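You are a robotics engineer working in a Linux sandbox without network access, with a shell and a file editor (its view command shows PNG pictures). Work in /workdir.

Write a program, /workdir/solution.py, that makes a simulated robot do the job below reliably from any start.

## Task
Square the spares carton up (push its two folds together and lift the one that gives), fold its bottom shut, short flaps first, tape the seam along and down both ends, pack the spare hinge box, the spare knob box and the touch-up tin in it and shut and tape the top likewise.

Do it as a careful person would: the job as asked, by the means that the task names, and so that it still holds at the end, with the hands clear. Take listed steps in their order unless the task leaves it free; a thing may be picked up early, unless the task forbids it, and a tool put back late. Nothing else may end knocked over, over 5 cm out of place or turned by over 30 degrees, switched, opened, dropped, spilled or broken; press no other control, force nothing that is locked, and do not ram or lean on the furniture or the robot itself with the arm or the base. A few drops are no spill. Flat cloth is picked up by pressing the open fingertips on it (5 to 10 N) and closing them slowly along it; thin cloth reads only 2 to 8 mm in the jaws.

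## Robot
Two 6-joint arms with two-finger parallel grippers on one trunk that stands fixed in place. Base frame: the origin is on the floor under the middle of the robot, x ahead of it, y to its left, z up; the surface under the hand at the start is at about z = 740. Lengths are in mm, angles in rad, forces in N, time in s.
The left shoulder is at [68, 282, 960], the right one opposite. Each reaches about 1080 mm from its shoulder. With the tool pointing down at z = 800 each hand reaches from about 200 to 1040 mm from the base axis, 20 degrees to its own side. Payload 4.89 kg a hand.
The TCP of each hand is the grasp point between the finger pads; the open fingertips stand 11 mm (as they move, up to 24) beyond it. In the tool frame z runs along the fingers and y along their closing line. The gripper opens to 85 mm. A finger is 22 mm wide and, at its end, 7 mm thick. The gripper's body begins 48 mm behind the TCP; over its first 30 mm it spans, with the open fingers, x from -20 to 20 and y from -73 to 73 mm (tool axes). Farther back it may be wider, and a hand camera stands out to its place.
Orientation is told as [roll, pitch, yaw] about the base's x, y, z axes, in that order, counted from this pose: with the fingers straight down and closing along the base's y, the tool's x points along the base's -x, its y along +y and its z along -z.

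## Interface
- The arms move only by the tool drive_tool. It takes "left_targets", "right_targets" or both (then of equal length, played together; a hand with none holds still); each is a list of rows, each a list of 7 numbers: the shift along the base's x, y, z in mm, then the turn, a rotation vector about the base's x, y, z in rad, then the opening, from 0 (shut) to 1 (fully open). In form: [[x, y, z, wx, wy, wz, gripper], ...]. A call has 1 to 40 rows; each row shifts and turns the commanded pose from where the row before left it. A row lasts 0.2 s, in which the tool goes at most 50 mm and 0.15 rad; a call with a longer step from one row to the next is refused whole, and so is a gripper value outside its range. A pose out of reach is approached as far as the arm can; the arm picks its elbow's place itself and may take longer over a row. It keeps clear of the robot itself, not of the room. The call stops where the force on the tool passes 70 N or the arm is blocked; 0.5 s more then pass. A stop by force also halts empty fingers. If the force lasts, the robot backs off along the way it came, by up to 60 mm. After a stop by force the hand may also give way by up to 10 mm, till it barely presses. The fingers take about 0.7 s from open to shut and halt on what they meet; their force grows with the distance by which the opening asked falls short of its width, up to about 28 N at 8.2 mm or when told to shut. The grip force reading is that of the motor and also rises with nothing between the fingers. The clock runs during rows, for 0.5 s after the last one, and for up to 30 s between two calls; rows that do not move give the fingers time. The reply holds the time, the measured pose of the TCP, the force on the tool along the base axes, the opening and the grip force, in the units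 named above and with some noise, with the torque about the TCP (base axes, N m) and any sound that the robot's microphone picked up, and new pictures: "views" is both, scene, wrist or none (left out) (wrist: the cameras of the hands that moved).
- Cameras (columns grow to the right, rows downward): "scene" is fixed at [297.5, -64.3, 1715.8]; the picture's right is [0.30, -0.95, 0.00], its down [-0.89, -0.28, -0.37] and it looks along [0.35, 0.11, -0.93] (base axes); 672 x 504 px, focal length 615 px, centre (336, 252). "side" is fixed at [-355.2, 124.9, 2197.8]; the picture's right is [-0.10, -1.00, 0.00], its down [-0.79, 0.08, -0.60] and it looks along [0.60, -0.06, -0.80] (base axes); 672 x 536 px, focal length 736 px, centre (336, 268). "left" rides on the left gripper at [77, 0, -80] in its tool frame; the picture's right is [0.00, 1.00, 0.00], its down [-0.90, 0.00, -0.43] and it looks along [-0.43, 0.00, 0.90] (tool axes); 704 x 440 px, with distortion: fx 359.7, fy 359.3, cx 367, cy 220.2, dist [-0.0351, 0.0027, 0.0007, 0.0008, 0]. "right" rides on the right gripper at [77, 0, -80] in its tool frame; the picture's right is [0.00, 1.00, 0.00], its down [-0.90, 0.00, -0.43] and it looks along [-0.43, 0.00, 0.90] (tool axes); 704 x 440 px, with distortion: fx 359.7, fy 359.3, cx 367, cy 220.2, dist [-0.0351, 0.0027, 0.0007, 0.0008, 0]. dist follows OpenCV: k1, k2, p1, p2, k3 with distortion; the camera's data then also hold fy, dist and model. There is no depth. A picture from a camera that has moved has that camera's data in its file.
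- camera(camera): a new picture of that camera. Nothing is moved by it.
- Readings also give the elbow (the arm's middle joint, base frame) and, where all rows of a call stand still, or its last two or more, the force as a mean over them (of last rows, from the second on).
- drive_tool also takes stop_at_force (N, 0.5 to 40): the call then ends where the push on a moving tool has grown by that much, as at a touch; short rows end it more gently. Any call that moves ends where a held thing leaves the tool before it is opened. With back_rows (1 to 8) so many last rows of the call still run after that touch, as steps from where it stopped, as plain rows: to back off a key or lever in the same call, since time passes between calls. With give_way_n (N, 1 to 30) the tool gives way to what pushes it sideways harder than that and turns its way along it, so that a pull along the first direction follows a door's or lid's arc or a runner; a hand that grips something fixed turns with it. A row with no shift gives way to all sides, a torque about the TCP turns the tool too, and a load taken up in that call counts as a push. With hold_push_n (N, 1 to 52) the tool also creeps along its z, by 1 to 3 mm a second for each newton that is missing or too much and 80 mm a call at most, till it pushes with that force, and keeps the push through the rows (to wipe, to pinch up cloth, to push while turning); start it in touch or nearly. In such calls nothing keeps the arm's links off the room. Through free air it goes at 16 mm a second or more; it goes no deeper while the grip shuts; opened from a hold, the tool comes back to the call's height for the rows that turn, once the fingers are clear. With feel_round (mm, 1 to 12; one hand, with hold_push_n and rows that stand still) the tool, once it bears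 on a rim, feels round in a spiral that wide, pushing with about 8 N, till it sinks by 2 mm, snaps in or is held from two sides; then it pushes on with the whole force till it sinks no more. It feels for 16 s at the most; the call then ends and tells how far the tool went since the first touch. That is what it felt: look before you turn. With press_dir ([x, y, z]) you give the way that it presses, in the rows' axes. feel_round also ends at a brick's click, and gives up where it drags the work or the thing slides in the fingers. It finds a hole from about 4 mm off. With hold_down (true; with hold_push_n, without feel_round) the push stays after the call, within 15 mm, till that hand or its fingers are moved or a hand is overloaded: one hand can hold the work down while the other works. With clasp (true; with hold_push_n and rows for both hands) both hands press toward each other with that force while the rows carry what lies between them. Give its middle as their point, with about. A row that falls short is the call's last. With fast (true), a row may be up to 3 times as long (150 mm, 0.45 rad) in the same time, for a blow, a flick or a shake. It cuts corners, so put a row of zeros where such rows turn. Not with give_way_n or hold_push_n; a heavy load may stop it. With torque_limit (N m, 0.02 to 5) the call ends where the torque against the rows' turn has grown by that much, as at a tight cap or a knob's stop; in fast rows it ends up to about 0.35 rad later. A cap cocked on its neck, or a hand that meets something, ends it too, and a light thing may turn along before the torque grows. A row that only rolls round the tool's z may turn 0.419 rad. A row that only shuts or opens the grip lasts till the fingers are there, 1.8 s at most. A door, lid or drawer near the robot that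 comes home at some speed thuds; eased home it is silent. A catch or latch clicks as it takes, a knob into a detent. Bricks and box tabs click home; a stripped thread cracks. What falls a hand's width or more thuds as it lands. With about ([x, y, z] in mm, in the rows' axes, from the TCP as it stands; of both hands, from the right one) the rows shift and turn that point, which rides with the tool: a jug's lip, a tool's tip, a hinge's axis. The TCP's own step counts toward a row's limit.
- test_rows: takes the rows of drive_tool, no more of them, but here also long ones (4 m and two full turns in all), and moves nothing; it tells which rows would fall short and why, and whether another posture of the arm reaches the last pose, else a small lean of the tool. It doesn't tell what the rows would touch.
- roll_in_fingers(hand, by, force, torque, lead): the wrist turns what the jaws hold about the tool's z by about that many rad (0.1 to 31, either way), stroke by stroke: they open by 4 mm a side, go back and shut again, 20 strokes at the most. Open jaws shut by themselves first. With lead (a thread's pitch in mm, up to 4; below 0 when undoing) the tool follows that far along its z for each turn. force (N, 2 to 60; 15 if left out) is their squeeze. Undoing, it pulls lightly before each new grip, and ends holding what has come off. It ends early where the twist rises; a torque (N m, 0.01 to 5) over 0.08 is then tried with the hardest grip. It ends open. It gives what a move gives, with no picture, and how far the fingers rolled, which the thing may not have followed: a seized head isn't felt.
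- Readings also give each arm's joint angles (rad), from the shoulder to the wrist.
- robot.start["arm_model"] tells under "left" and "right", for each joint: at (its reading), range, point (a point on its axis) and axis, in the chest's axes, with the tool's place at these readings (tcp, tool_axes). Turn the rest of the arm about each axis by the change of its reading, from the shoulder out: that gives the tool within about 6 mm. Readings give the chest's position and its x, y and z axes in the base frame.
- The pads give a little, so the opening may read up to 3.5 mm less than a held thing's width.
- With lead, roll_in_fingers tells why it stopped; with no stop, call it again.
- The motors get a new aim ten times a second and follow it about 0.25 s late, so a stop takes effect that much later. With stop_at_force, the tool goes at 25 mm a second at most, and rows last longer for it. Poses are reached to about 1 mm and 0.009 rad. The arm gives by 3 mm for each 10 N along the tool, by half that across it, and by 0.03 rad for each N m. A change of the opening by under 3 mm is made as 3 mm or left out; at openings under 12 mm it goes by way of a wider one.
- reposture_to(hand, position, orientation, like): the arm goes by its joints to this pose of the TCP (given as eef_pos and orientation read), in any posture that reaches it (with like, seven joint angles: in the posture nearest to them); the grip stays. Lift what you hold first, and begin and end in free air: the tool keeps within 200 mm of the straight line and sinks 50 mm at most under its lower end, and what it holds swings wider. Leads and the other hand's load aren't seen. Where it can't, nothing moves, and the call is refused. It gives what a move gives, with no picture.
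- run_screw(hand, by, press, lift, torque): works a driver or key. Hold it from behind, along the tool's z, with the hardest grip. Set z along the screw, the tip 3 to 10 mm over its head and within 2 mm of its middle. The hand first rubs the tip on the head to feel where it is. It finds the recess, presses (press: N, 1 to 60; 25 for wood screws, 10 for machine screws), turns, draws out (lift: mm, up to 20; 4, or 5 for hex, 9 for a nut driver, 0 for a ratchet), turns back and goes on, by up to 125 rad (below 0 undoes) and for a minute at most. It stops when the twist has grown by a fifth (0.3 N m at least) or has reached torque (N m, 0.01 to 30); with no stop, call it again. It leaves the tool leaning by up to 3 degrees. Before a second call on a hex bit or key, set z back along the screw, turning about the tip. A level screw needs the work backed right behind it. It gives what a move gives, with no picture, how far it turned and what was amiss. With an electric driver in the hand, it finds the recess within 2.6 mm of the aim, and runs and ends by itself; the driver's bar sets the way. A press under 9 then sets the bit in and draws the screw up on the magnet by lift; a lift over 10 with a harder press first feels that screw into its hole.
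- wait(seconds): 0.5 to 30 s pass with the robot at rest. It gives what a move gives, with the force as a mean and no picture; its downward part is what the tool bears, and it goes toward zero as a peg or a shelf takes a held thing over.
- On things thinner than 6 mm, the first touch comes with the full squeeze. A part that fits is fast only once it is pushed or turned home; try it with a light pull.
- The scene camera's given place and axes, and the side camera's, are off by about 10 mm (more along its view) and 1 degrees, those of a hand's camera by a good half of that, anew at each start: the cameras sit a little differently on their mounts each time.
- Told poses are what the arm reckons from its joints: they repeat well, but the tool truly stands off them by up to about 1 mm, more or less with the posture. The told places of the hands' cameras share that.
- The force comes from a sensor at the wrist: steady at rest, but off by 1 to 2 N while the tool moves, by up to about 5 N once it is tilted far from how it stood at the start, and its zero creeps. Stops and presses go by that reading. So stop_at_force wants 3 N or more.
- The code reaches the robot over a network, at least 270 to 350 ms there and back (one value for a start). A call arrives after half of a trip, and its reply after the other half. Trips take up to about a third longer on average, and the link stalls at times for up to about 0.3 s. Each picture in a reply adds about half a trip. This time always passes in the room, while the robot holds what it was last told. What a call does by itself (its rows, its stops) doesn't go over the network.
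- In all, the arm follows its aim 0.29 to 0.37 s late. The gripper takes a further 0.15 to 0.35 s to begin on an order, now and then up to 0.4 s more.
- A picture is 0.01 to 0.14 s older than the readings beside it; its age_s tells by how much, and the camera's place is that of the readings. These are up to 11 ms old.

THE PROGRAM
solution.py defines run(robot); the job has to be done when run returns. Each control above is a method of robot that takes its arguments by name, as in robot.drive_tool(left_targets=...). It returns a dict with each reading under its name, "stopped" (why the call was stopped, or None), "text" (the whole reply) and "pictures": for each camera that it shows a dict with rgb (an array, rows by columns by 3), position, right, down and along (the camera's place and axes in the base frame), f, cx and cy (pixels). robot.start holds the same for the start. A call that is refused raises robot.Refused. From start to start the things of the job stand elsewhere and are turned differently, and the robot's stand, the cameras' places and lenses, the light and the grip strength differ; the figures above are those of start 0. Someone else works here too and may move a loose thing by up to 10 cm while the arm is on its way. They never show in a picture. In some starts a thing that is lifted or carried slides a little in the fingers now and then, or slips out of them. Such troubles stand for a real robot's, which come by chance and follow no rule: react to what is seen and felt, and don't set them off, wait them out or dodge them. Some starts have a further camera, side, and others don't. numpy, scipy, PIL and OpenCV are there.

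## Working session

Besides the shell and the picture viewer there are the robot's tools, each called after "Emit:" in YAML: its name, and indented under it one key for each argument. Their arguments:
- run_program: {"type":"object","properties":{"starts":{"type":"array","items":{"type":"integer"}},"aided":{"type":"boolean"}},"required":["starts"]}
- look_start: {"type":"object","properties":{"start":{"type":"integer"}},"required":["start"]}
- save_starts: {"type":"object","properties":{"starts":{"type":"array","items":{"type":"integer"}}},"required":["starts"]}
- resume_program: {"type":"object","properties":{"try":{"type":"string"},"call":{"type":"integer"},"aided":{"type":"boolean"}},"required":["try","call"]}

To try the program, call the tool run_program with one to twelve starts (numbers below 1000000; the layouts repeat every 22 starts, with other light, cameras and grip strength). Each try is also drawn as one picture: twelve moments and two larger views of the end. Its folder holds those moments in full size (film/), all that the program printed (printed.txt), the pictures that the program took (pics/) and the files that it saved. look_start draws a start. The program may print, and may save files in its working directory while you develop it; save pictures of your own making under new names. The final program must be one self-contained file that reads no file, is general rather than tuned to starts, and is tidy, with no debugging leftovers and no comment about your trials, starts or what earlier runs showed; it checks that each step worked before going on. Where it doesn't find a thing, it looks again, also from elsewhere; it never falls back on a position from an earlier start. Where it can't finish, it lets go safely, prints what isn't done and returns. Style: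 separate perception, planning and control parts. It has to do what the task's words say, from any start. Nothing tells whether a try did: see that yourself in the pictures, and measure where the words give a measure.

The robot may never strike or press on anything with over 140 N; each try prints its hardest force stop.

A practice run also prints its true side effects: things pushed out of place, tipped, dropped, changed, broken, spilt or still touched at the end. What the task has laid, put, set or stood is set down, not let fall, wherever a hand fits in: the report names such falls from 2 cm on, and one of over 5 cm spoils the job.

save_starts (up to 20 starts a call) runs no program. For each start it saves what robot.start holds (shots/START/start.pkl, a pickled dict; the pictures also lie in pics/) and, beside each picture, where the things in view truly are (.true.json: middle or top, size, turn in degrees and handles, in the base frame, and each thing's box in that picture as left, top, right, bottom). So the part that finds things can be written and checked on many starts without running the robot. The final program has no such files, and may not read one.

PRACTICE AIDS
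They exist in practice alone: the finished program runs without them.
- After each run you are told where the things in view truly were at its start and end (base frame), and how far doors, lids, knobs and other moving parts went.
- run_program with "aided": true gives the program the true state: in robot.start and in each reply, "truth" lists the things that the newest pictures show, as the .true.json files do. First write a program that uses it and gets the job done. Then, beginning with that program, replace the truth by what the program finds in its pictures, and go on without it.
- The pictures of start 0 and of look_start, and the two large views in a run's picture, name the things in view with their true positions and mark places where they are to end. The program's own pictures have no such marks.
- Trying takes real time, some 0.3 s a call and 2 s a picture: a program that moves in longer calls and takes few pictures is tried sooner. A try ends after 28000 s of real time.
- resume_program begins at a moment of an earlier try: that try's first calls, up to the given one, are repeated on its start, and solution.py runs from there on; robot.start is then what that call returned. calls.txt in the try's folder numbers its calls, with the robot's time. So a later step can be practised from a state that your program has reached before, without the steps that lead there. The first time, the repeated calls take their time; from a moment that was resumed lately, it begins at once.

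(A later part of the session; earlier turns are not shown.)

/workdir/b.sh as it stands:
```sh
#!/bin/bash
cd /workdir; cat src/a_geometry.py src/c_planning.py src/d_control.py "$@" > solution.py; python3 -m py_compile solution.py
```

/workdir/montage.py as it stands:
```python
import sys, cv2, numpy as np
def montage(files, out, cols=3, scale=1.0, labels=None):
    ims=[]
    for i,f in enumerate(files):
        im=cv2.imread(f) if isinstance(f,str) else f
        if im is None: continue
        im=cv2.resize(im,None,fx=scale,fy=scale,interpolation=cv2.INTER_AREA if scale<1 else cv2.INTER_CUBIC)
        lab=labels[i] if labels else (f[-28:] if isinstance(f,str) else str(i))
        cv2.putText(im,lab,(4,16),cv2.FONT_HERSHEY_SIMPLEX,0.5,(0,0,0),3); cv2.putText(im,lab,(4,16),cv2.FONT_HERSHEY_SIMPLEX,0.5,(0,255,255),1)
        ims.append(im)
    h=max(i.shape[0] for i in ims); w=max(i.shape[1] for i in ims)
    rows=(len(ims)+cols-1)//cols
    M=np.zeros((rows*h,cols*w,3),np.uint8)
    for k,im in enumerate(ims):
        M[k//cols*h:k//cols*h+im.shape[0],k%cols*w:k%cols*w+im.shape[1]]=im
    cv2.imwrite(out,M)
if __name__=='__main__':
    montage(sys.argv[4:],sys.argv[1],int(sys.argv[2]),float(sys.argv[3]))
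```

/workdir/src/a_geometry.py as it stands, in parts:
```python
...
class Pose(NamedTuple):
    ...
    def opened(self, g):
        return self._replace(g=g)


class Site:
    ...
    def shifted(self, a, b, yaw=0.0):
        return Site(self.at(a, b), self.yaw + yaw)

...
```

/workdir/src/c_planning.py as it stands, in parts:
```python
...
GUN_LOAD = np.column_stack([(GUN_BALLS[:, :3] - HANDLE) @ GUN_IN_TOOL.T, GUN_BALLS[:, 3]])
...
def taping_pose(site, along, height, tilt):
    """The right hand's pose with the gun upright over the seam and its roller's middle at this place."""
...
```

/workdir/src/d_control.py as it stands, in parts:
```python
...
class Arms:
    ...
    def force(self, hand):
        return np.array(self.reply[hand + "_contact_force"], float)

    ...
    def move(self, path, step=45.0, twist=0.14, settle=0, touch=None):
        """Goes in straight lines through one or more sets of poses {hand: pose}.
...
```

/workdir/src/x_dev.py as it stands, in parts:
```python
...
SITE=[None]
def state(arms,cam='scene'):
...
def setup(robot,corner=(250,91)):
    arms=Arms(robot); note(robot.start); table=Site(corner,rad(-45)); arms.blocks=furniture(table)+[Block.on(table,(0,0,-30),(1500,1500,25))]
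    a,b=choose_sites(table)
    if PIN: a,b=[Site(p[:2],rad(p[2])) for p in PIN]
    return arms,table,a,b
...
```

```bash
cd /workdir; ls runs/032_start0/pics | head -30 | tr '\n' ' '; python3 montage.py v/m.png 2 1 runs/032_start0/pics/*_left.png runs/032_start0/pics/*_right.png runs/032_start0/film/11*.png; grep -n "" runs/032_start0/calls.txt | sed -n '195,225p' | cut -d: -f2 | tr '\n' ';'; head -12 runs/032_start0/printed.txt | cut -c1-300
```

```text
196_left.json 196_left.png 197_right.json 197_right.png 209_side.json 209_side.png 221_side.json 221_side.png 234_side.json 234_side.png 247_side.json 247_side.png 260_left.json 260_left.png 261_side.json 261_side.png 195 501.7 s drive_tool;196 503.3 s drive_tool;197 506.9 s drive_tool;198 508.5 s drive_tool;199 510.5 s drive_tool;200 512.5 s drive_tool;201 514.1 s drive_tool;202 514.5 s camera;203 522.8 s drive_tool;204 529.5 s drive_tool;205 531.3 s drive_tool;206 534.1 s drive_tool;207 535.7 s drive_tool;208 544.7 s drive_tool;209 547.3 s drive_tool;210 551.5 s drive_tool;211 553.9 s drive_tool;212 555.7 s drive_tool;213 558.5 s drive_tool;214 558.8 s camera;215 559.3 s camera;216 566.3 s drive_tool;217 568.1 s drive_tool;218 570.8 s drive_tool;219 572.4 s drive_tool;220 581.4 s drive_tool;221 585.4 s drive_tool;[{'name': 'red tape gun', 'centre': [976.0, -327.0, 769.0], 'size': [307.0, 125.0, 58.0], 'yaw': 55.0, 'tilt': 0, 'foot_top_z': [740.0, 798.0], 'handles': [[936.0, -413.0, 769.0]]}]
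clasp 3 t426 |l F[-8.2 -5.8  3.1] e[-1.8 -2.3  0.1] w69 |r F[ 6.3  5.5 -0.1] e[2.3 1.6 0.4] w69 
over t431 |l F[-7.8 -2.5  0.1] e[-2.9 -0.5 -0.3] w69 |r F[7.6 1.9 0.5] e[2.7 0.7 0.9] w69 
down True 135.0 t434 |l F[-2.7 -0.9  0.1] e[0. 0. 0.] w68 |r F[2.1 0.5 0.6] e[0. 0. 0.] w68 
carried t437 |l F[-0.  -0.5  0. ] e[ 1.2 -0.2  0.2] w68 |r F[-0.5  0.3  0.3] e[-0.9 -0.4  0.5] w68 c[  1.  -84.7 136. ] y1 t90 bbf=90 fbf=90 lbf=91 lw=88 rbf=90
clasp 3 t448 |l F[-9.5 -1.9  2.6] e[-1.8 -0.3 -0.1] w68 |r F[ 8.  -0.2  1.2] e[3.5 0.3 0.5] w68 
over t454 |l F[-7.3  0.4  0.1] e[-2.4 -0.4  0.5] w69 |r F[ 6.3  1.6 -0.8] e[3.  0.4 0.5] w69 
down True 91.2 t456 |l F[-1.9  0.1  0.3] e[0. 0. 0.] w68 |r F[ 1.2  1.8 -1. ] e[0. 0. 0.] w68 
q1 t460 |l F[1.7 0.8 0.4] e[ 1.7  0.2 -0.1] w68 |r F[-1.6  1.3 -0.4] e[-0.8 -0.6  0.3] w68 c[ -0.9   1.2 175. ] y0 t180 bbf=90 fbf=90 lbf=90 lw=88 rbf=90
clasp 3 t478 |l F[-9.2  0.2  3.6] e[-2.1  0.9  0.5] w69 |r F[ 8.  -1.3  1.7] e[ 3.8 -0.5 -0.4] w69 
over t485 |l F[-7.1  2.1 -1.2] e[-2.4  0.7 -0.5] w69 |r F[ 5.7 -0.5  0.4] e[3.5 0.2 0.2] w69 
down True 52.9 t487 |l F[-2.5  0.8  0.4] e[0. 0. 0.] w68 |r F[ 0.8  1.3 -0.7] e[0. 0. 0.] w68 
```

View /workdir/v/m.png

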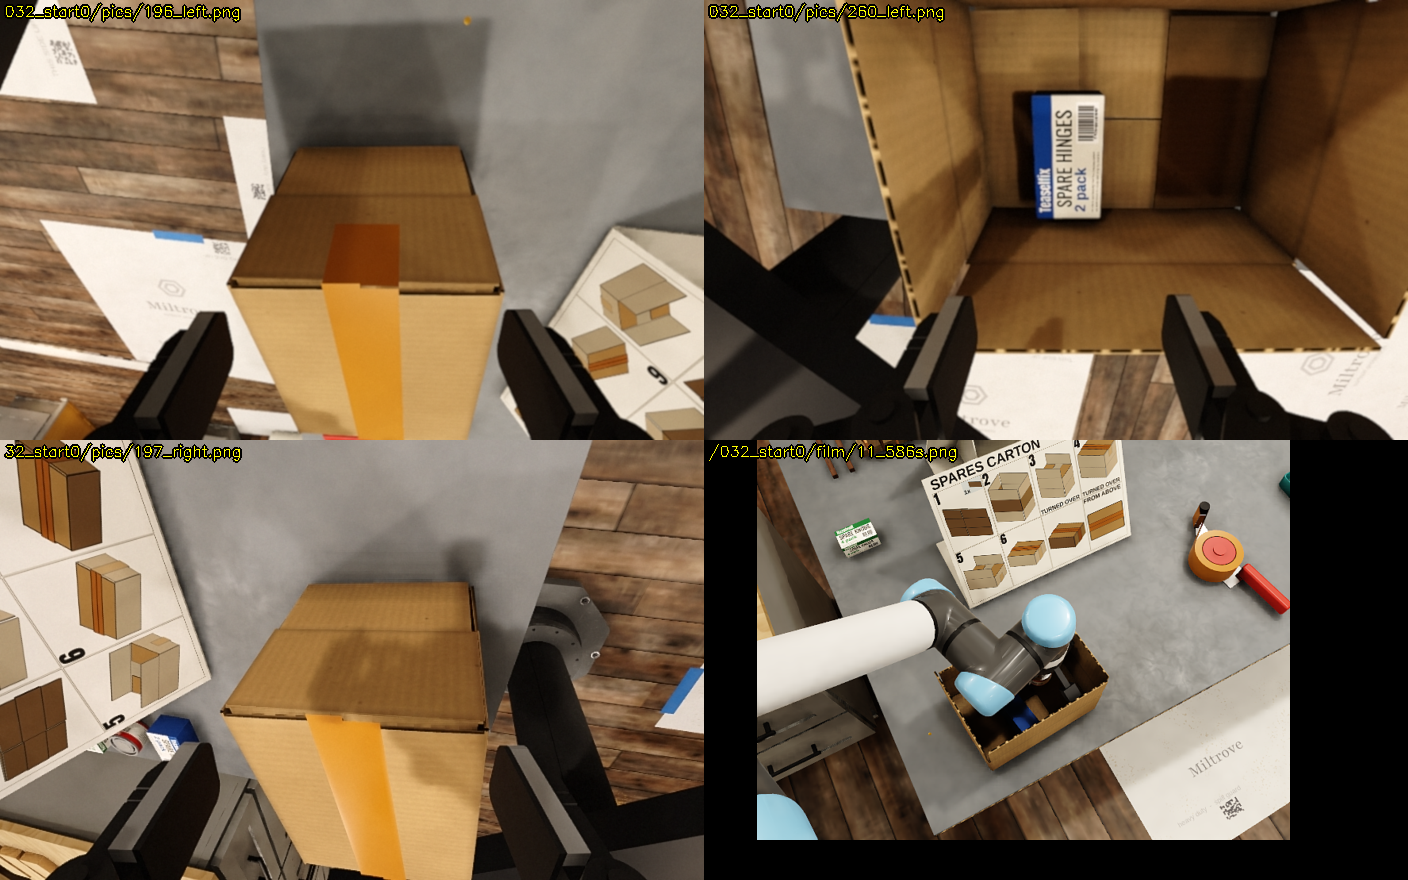

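```bash
cd /workdir
sed -n '93,112p' runs/030_start0/calls.txt | tr '\n' ';'
cat > dev/f6.py <<'EOF'
PIN=[(575.3,-36.3,-65),(561.1,-22.1,-37)]
def run(robot):
    arms,table,A,B=setup(robot); C=SITE[0]=B.shifted(-.9,-.2); arms.loads['right']=GUN_LOAD; arms.aim['right']=arms.aim['right'].opened(0)
    top=190.5; T=70
    def go(a,h,**k): arms.move({'right':taping_pose(C,a,h,T)},step=4,settle=2); f=(arms.force('right')-free)@C.R; print('%.1f %.0f'%(a,h),f,arms.reply.get('heard') or '',end=' | '); return f[0]
    arms.move({'right':taping_pose(C,150,110,T)},settle=3); free=arms.force('right')
    a=137
    for want in (2,3,4,5,6,7):
        for _ in range(5):
            f=go(a,110)
            if f>want-.4: break
            a-=min(2,(want-f)*.8)
        for h in (116,122): go(a,h)
        print()
        if 'rip' in arms.heard: break
        arms.move([{'right':taping_pose(C,a+6,122,T)},{'right':taping_pose(C,a+6,110,T)}],step=4)
    for h in range(128,186,6): go(a,h)
    print(); print(state(arms))
EOF
./b.sh src/x_dev.py dev/f6.py
```

```text
93 252.4 s drive_tool;94 262.3 s drive_tool;95 267.9 s drive_tool;96 269.8 s drive_tool;97 273.8 s drive_tool;98 275.6 s drive_tool;99 278.2 s drive_tool;100 283.5 s drive_tool;101 287.3 s drive_tool;102 288.9 s drive_tool;103 290.5 s drive_tool;104 290.8 s camera;105 293.6 s drive_tool;106 295.2 s drive_tool;107 296.8 s drive_tool;108 298.4 s drive_tool;109 300.0 s drive_tool;110 300.4 s camera;111 302.9 s drive_tool;112 305.5 s drive_tool;
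```

Emit:
resume_program:
  try: "030_start0"
  call: 103
  aided: true

```text
start 0: the program ran to its end; ended at 375 s after 47 calls; force stops 0; side effects: spares carton back bottom is still touched; spares carton front bottom is still touched; sp gun is still touched; picture: runs/033_start0/film.png
truly, at the start (base frame, mm): spares carton middle [661.0, -25.0, 742.0], turned -45.0 degrees; spare hinge box middle [373.0, 82.0, 760.0], turned -129.0 degrees; spares carton inside top [630.0, -56.0, 828.0], turned -45.0 degrees; spare knob box middle [511.0, 282.0, 760.0], turned -81.0 degrees; touch-up tin middle [511.0, 137.0, 761.0], turned 68.0 degrees; spares carton back bottom flap middle [715.0, -211.0, 752.0], turned to 0.0 degrees (shut 90.0, open 0.0); spares carton back wall middle [781.0, -145.0, 752.0], turned to 178.0 degrees (shut 90.0, open 0.0); spares carton front bottom flap middle [595.0, -91.0, 742.0], turned to 0.0 degrees (shut 90.0, open 0.0); spares carton left bottom flap middle [573.0, -64.0, 749.0], turned to 0.0 degrees (shut 90.0, open 0.0); spares carton back top flap middle [848.0, -79.0, 752.0], turned to 0.0 degrees (shut 90.0, open 0.0); spares carton left wall middle [636.0, 0.0, 749.0], turned to 2.0 degrees (shut 90.0, open 0.0); red tape gun middle [976.0, -327.0, 769.0], turned 55.0 degrees; spares carton front top flap middle [727.0, 42.0, 742.0], turned to 0.0 degrees (shut 90.0, open 0.0); spares carton left top flap middle [700.0, 64.0, 749.0], turned to 0.0 degrees (shut 90.0, open 0.0)
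truly, at the end (base frame, mm): spares carton middle [508.0, -89.0, 877.0], turned -36.0 degrees; spare hinge box middle [668.0, 381.0, 760.0], turned 135.0 degrees; spares carton inside top [560.0, -20.0, 921.0], turned -36.0 degrees; spare knob box middle [796.0, 508.0, 760.0], turned -45.0 degrees; touch-up tin middle [731.0, 446.0, 761.0], turned 68.0 degrees; spares carton left bottom flap middle [498.0, 25.0, 923.0], turned to 90.6 degrees (shut 90.0, open 0.0); red tape gun middle [758.0, -170.0, 1019.0], turned 143.0 degrees; spares carton left wall middle [464.0, 51.0, 876.0], turned to 88.2 degrees (shut 90.0, open 0.0); spares carton front bottom flap middle [534.0, -55.0, 927.0], turned to 90.3 degrees (shut 90.0, open 0.0); spares carton back bottom flap middle [590.0, 13.0, 927.0], turned to 90.3 degrees (shut 90.0, open 0.0); spares carton back wall middle [615.0, 47.0, 877.0], turned to 91.8 degrees (shut 90.0, open 0.0); spares carton right bottom flap middle [626.0, -67.0, 924.0], turned to 90.3 degrees (shut 90.0, open 0.0); spares carton left top flap middle [464.0, 51.0, 786.0], turned to -0.0 degrees (shut 90.0, open 0.0); spares carton front top flap middle [509.0, -89.0, 783.0], turned to 0.5 degrees (shut 90.0, open 0.0); spares carton back top flap middle [615.0, 46.0, 783.0], turned to 1.1 degrees (shut 90.0, open 0.0); spares carton right wall middle [660.0, -93.0, 877.0], turned to 88.2 degrees (shut 90.0, open 0.0)
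truly, parts that move: spares carton back bottom flap turns from 90 (shut) to 0 (open) degrees: 0 at the start, 0 to 90.3 on the way, 90.3 at the end; spares carton back wall turns from 90 (shut) to 0 (open) degrees: 178 at the start, 91.6 to 178 on the way, 91.8 at the end; spares carton front bottom flap turns from 90 (shut) to 0 (open) degrees: 0 at the start, 0 to 90.3 on the way, 90.3 at the end; spares carton left bottom flap turns from 90 (shut) to 0 (open) degrees: 0 at the start, 0 to 90.6 on the way, 90.6 at the end; spares carton back top flap turns from 90 (shut) to 0 (open) degrees: 0 at the start, 0 to 1.1 on the way, 1.1 at the end; spares carton left wall turns from 90 (shut) to 0 (open) degrees: 2 at the start, 2 to 88.4 on the way, 88.2 at the end; spares carton front top flap turns from 90 (shut) to 0 (open) degrees: 0 at the start, 0 to 0.9 on the way, 0.5 at the end; spares carton left top flap turns from 90 (shut) to 0 (open) degrees: 0 at the start, 0 to 0 on the way, -0 at the end
137.0 110 [ 0.8 -0.1 -0.2]  | 136.1 110 [ 2.5 -0.2 -0.2]  | 136.1 116 [ 1.1 -0.1 -0.6]  | 136.1 122 [ 0.8 -0.5 -0.5]  | 
136.1 110 [1.1 0.3 0.3]  | 134.6 110 [ 2.7 -0.1  0. ]  | 134.6 116 [ 2.8 -0.2  0. ]  | 134.6 122 [ 2.7  0.6 -1. ]  | 
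134.6 110 [ 2.6 -0.3  0.1]  | 133.4 110 [ 3.1 -0.2  0.1]  | 132.7 110 [ 3.3 -0.   0.3]  | 132.2 110 [ 4.6 -0.1  0.6]  | 132.2 116 [ 3.7  0.  -0.8]  | 132.2 122 [ 3.5  0.3 -0.7]  | 
132.2 110 [ 3.3 -0.3  0.7]  | 130.8 110 [4.  0.3 0. ]  | 130.1 110 [5.  0.3 0.7]  | 130.1 116 [ 4.6 -0.1 -0.6]  | 130.1 122 [ 4.7 -0.2 -0.6]  | 
130.1 110 [4.5 0.  0.5]  | 128.9 110 [ 6.1 -0.3  0.8]  | 128.9 116 [ 4.8 -0.1 -0.9]  | 128.9 122 [ 4.9 -0.2 -1.1]  | 
128.9 110 [6.3 0.1 0.7]  | 128.3 110 [ 6.3 -0.1  0.1]  | 127.8 110 [6.4 0.3 0.4]  | 127.3 110 [7.2 0.3 0.6]  | 127.3 116 [ 5.7 -0.1 -1.1]  | 127.3 122 [ 6.2  0.6 -0.8]  | 
127.3 128 [ 6.5 -0.2 -1.1]  | 127.3 134 [ 6.4  0.2 -1.1]  | 127.3 140 [ 5.8 -0.  -1.5]  | 127.3 146 [ 6.6 -0.4 -0.8] rip | 127.3 152 [ 5.8 -0.2 -1.5]  | 127.3 158 [ 6.   0.2 -1.2] rip | 127.3 164 [ 6.2  0.1 -1.1]  | 127.3 170 [ 6.1 -0.1 -1.1]  | 127.3 176 [ 6.1 -0.1 -1.3] rip | 127.3 182 [ 6.3  0.3 -1.1]  | 
c[ -1.2 -85.2 137. ] y1 t90 bbf=90 fbf=90 lbf=91 lw=88 rbf=90
```

```bash
cd /workdir && cat b.sh && wc -l src/* dev/f*.py && cat src/a_geometry.py
```

```text
#!/bin/bash
cd /workdir; cat src/a_geometry.py src/c_planning.py src/d_control.py "$@" > solution.py; python3 -m py_compile solution.py
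  128 src/a_geometry.py
  408 src/c_planning.py
  409 src/d_control.py
   33 src/x_dev.py
   14 dev/f1.py
    3 dev/f2.py
   10 dev/f3.py
    7 dev/f4.py
   15 dev/f5.py
   18 dev/f6.py
 1045 total
"""Square a flat carton up, shut and tape its bottom, pack three things, shut and tape its top.

The file has five parts: geometry, perception, planning, control and the job itself.
Lengths are in mm, forces in N, and angles in rad unless a name or comment says degrees.
"""
import math
from typing import NamedTuple, Optional

import cv2
import numpy as np
from scipy.optimize import least_squares
from scipy.spatial.transform import Rotation

# ======================================================================================
# Geometry
# ======================================================================================

X, Y, Z = np.eye(3)
HANDS = ("left", "right")
TABLE_Z = 740.0
TOOL_DOWN = np.diag([-1.0, 1.0, -1.0])  # the tool's axes at orientation [0, 0, 0]
rad, deg = math.radians, math.degrees

# The carton, measured between its creases.
LENGTH, WIDTH, BOARD = 240.0, 170.0, 3.5
SHORT_CREASE, LONG_CREASE = 47.0, 51.0  # from the middle of the walls
FLAP = 85.0
HALF_OPEN = LONG_CREASE + FLAP  # from the middle of the walls to the edge of an open flap
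HALF_SHUT = LONG_CREASE + BOARD  # ... to the outside of a shut one
HALF_WIDE = WIDTH / 2 + BOARD

# The tape gun in its own frame: x from the handle to the nose, z up as it lies on its side.
GUN_HEIGHT = 29.0  # of the frame's origin over the table
ROLLER, ROLLER_RADIUS = np.array([141.5, -50.5, 0.0]), 12.0
ROLL, ROLL_RADIUS = np.array([33.0, 7.5, 0.0]), 55.0
HANDLE, HANDLE_WIDTH = np.array([-56.0, -16.5, 0.0]), 23.3


class Item(NamedTuple):
    """One of the things to pack."""
    name: str
    length: float
    width: float
    height: float
    is_round: bool = False


HINGE_BOX = Item("spare hinge box", 100.0, 54.0, 40.0)
KNOB_BOX = Item("spare knob box", 85.0, 52.0, 40.0)
TIN = Item("touch-up tin", 52.0, 52.0, 42.0, True)
ITEMS = (HINGE_BOX, KNOB_BOX, TIN)


class Trouble(Exception):
    """A step did not work."""


def unit(v):
    v = np.asarray(v, float)
    return v / np.linalg.norm(v)


def turn(axis, angle):
    return Rotation.from_rotvec(unit(axis) * angle).as_matrix()


def turn_between(R_from, R_to):
    """The rotation vector that takes one orientation to another."""
    return Rotation.from_matrix(R_to @ R_from.T).as_rotvec()


def axes(z, x):
    """The orientation with this z axis, and its x axis as near to the given one as can be."""
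    z = unit(z)
    x = unit(x - z * (x @ z))
    return np.column_stack([x, np.cross(z, x), z])


def wrap(angle, period=2 * math.pi):
    return (angle + period / 2) % period - period / 2


class Pose(NamedTuple):
    """A tool's place and axes, and the opening of its fingers (None: as it is)."""
    p: np.ndarray
    R: np.ndarray
    g: Optional[float] = None

    def moved(self, shift):
        return self._replace(p=self.p + shift)

    def backed(self, distance):
        return self.moved(-self.R[:, 2] * distance)

    def opened(self, g):
        return self._replace(g=g)


class Site:
    """A frame on the table top. e1 points along its yaw, e2 to the left of that."""

    def __init__(self, origin, yaw):
        self.origin = np.array([origin[0], origin[1], TABLE_Z])
        self.yaw = float(yaw)
        self.e1 = np.array([math.cos(yaw), math.sin(yaw), 0.0])
        self.e2 = np.cross(Z, self.e1)
        self.R = np.column_stack([self.e1, self.e2, Z])

    def at(self, a, b, z=0.0):
        return self.origin + self.e1 * a + self.e2 * b + Z * z

    def world(self, points):
        return self.origin + np.asarray(points, float) @ self.R.T

    def local(self, points):
        return (np.asarray(points, float) - self.origin) @ self.R

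    def shifted(self, a, b, yaw=0.0):
        return Site(self.at(a, b), self.yaw + yaw)

    def towards(self, other, share):
        return Site(self.origin + (other.origin - self.origin) * share,
                    self.yaw + wrap(other.yaw - self.yaw) * share)

    def distance(self, other):
        return float(np.linalg.norm(self.origin - other.origin))
```

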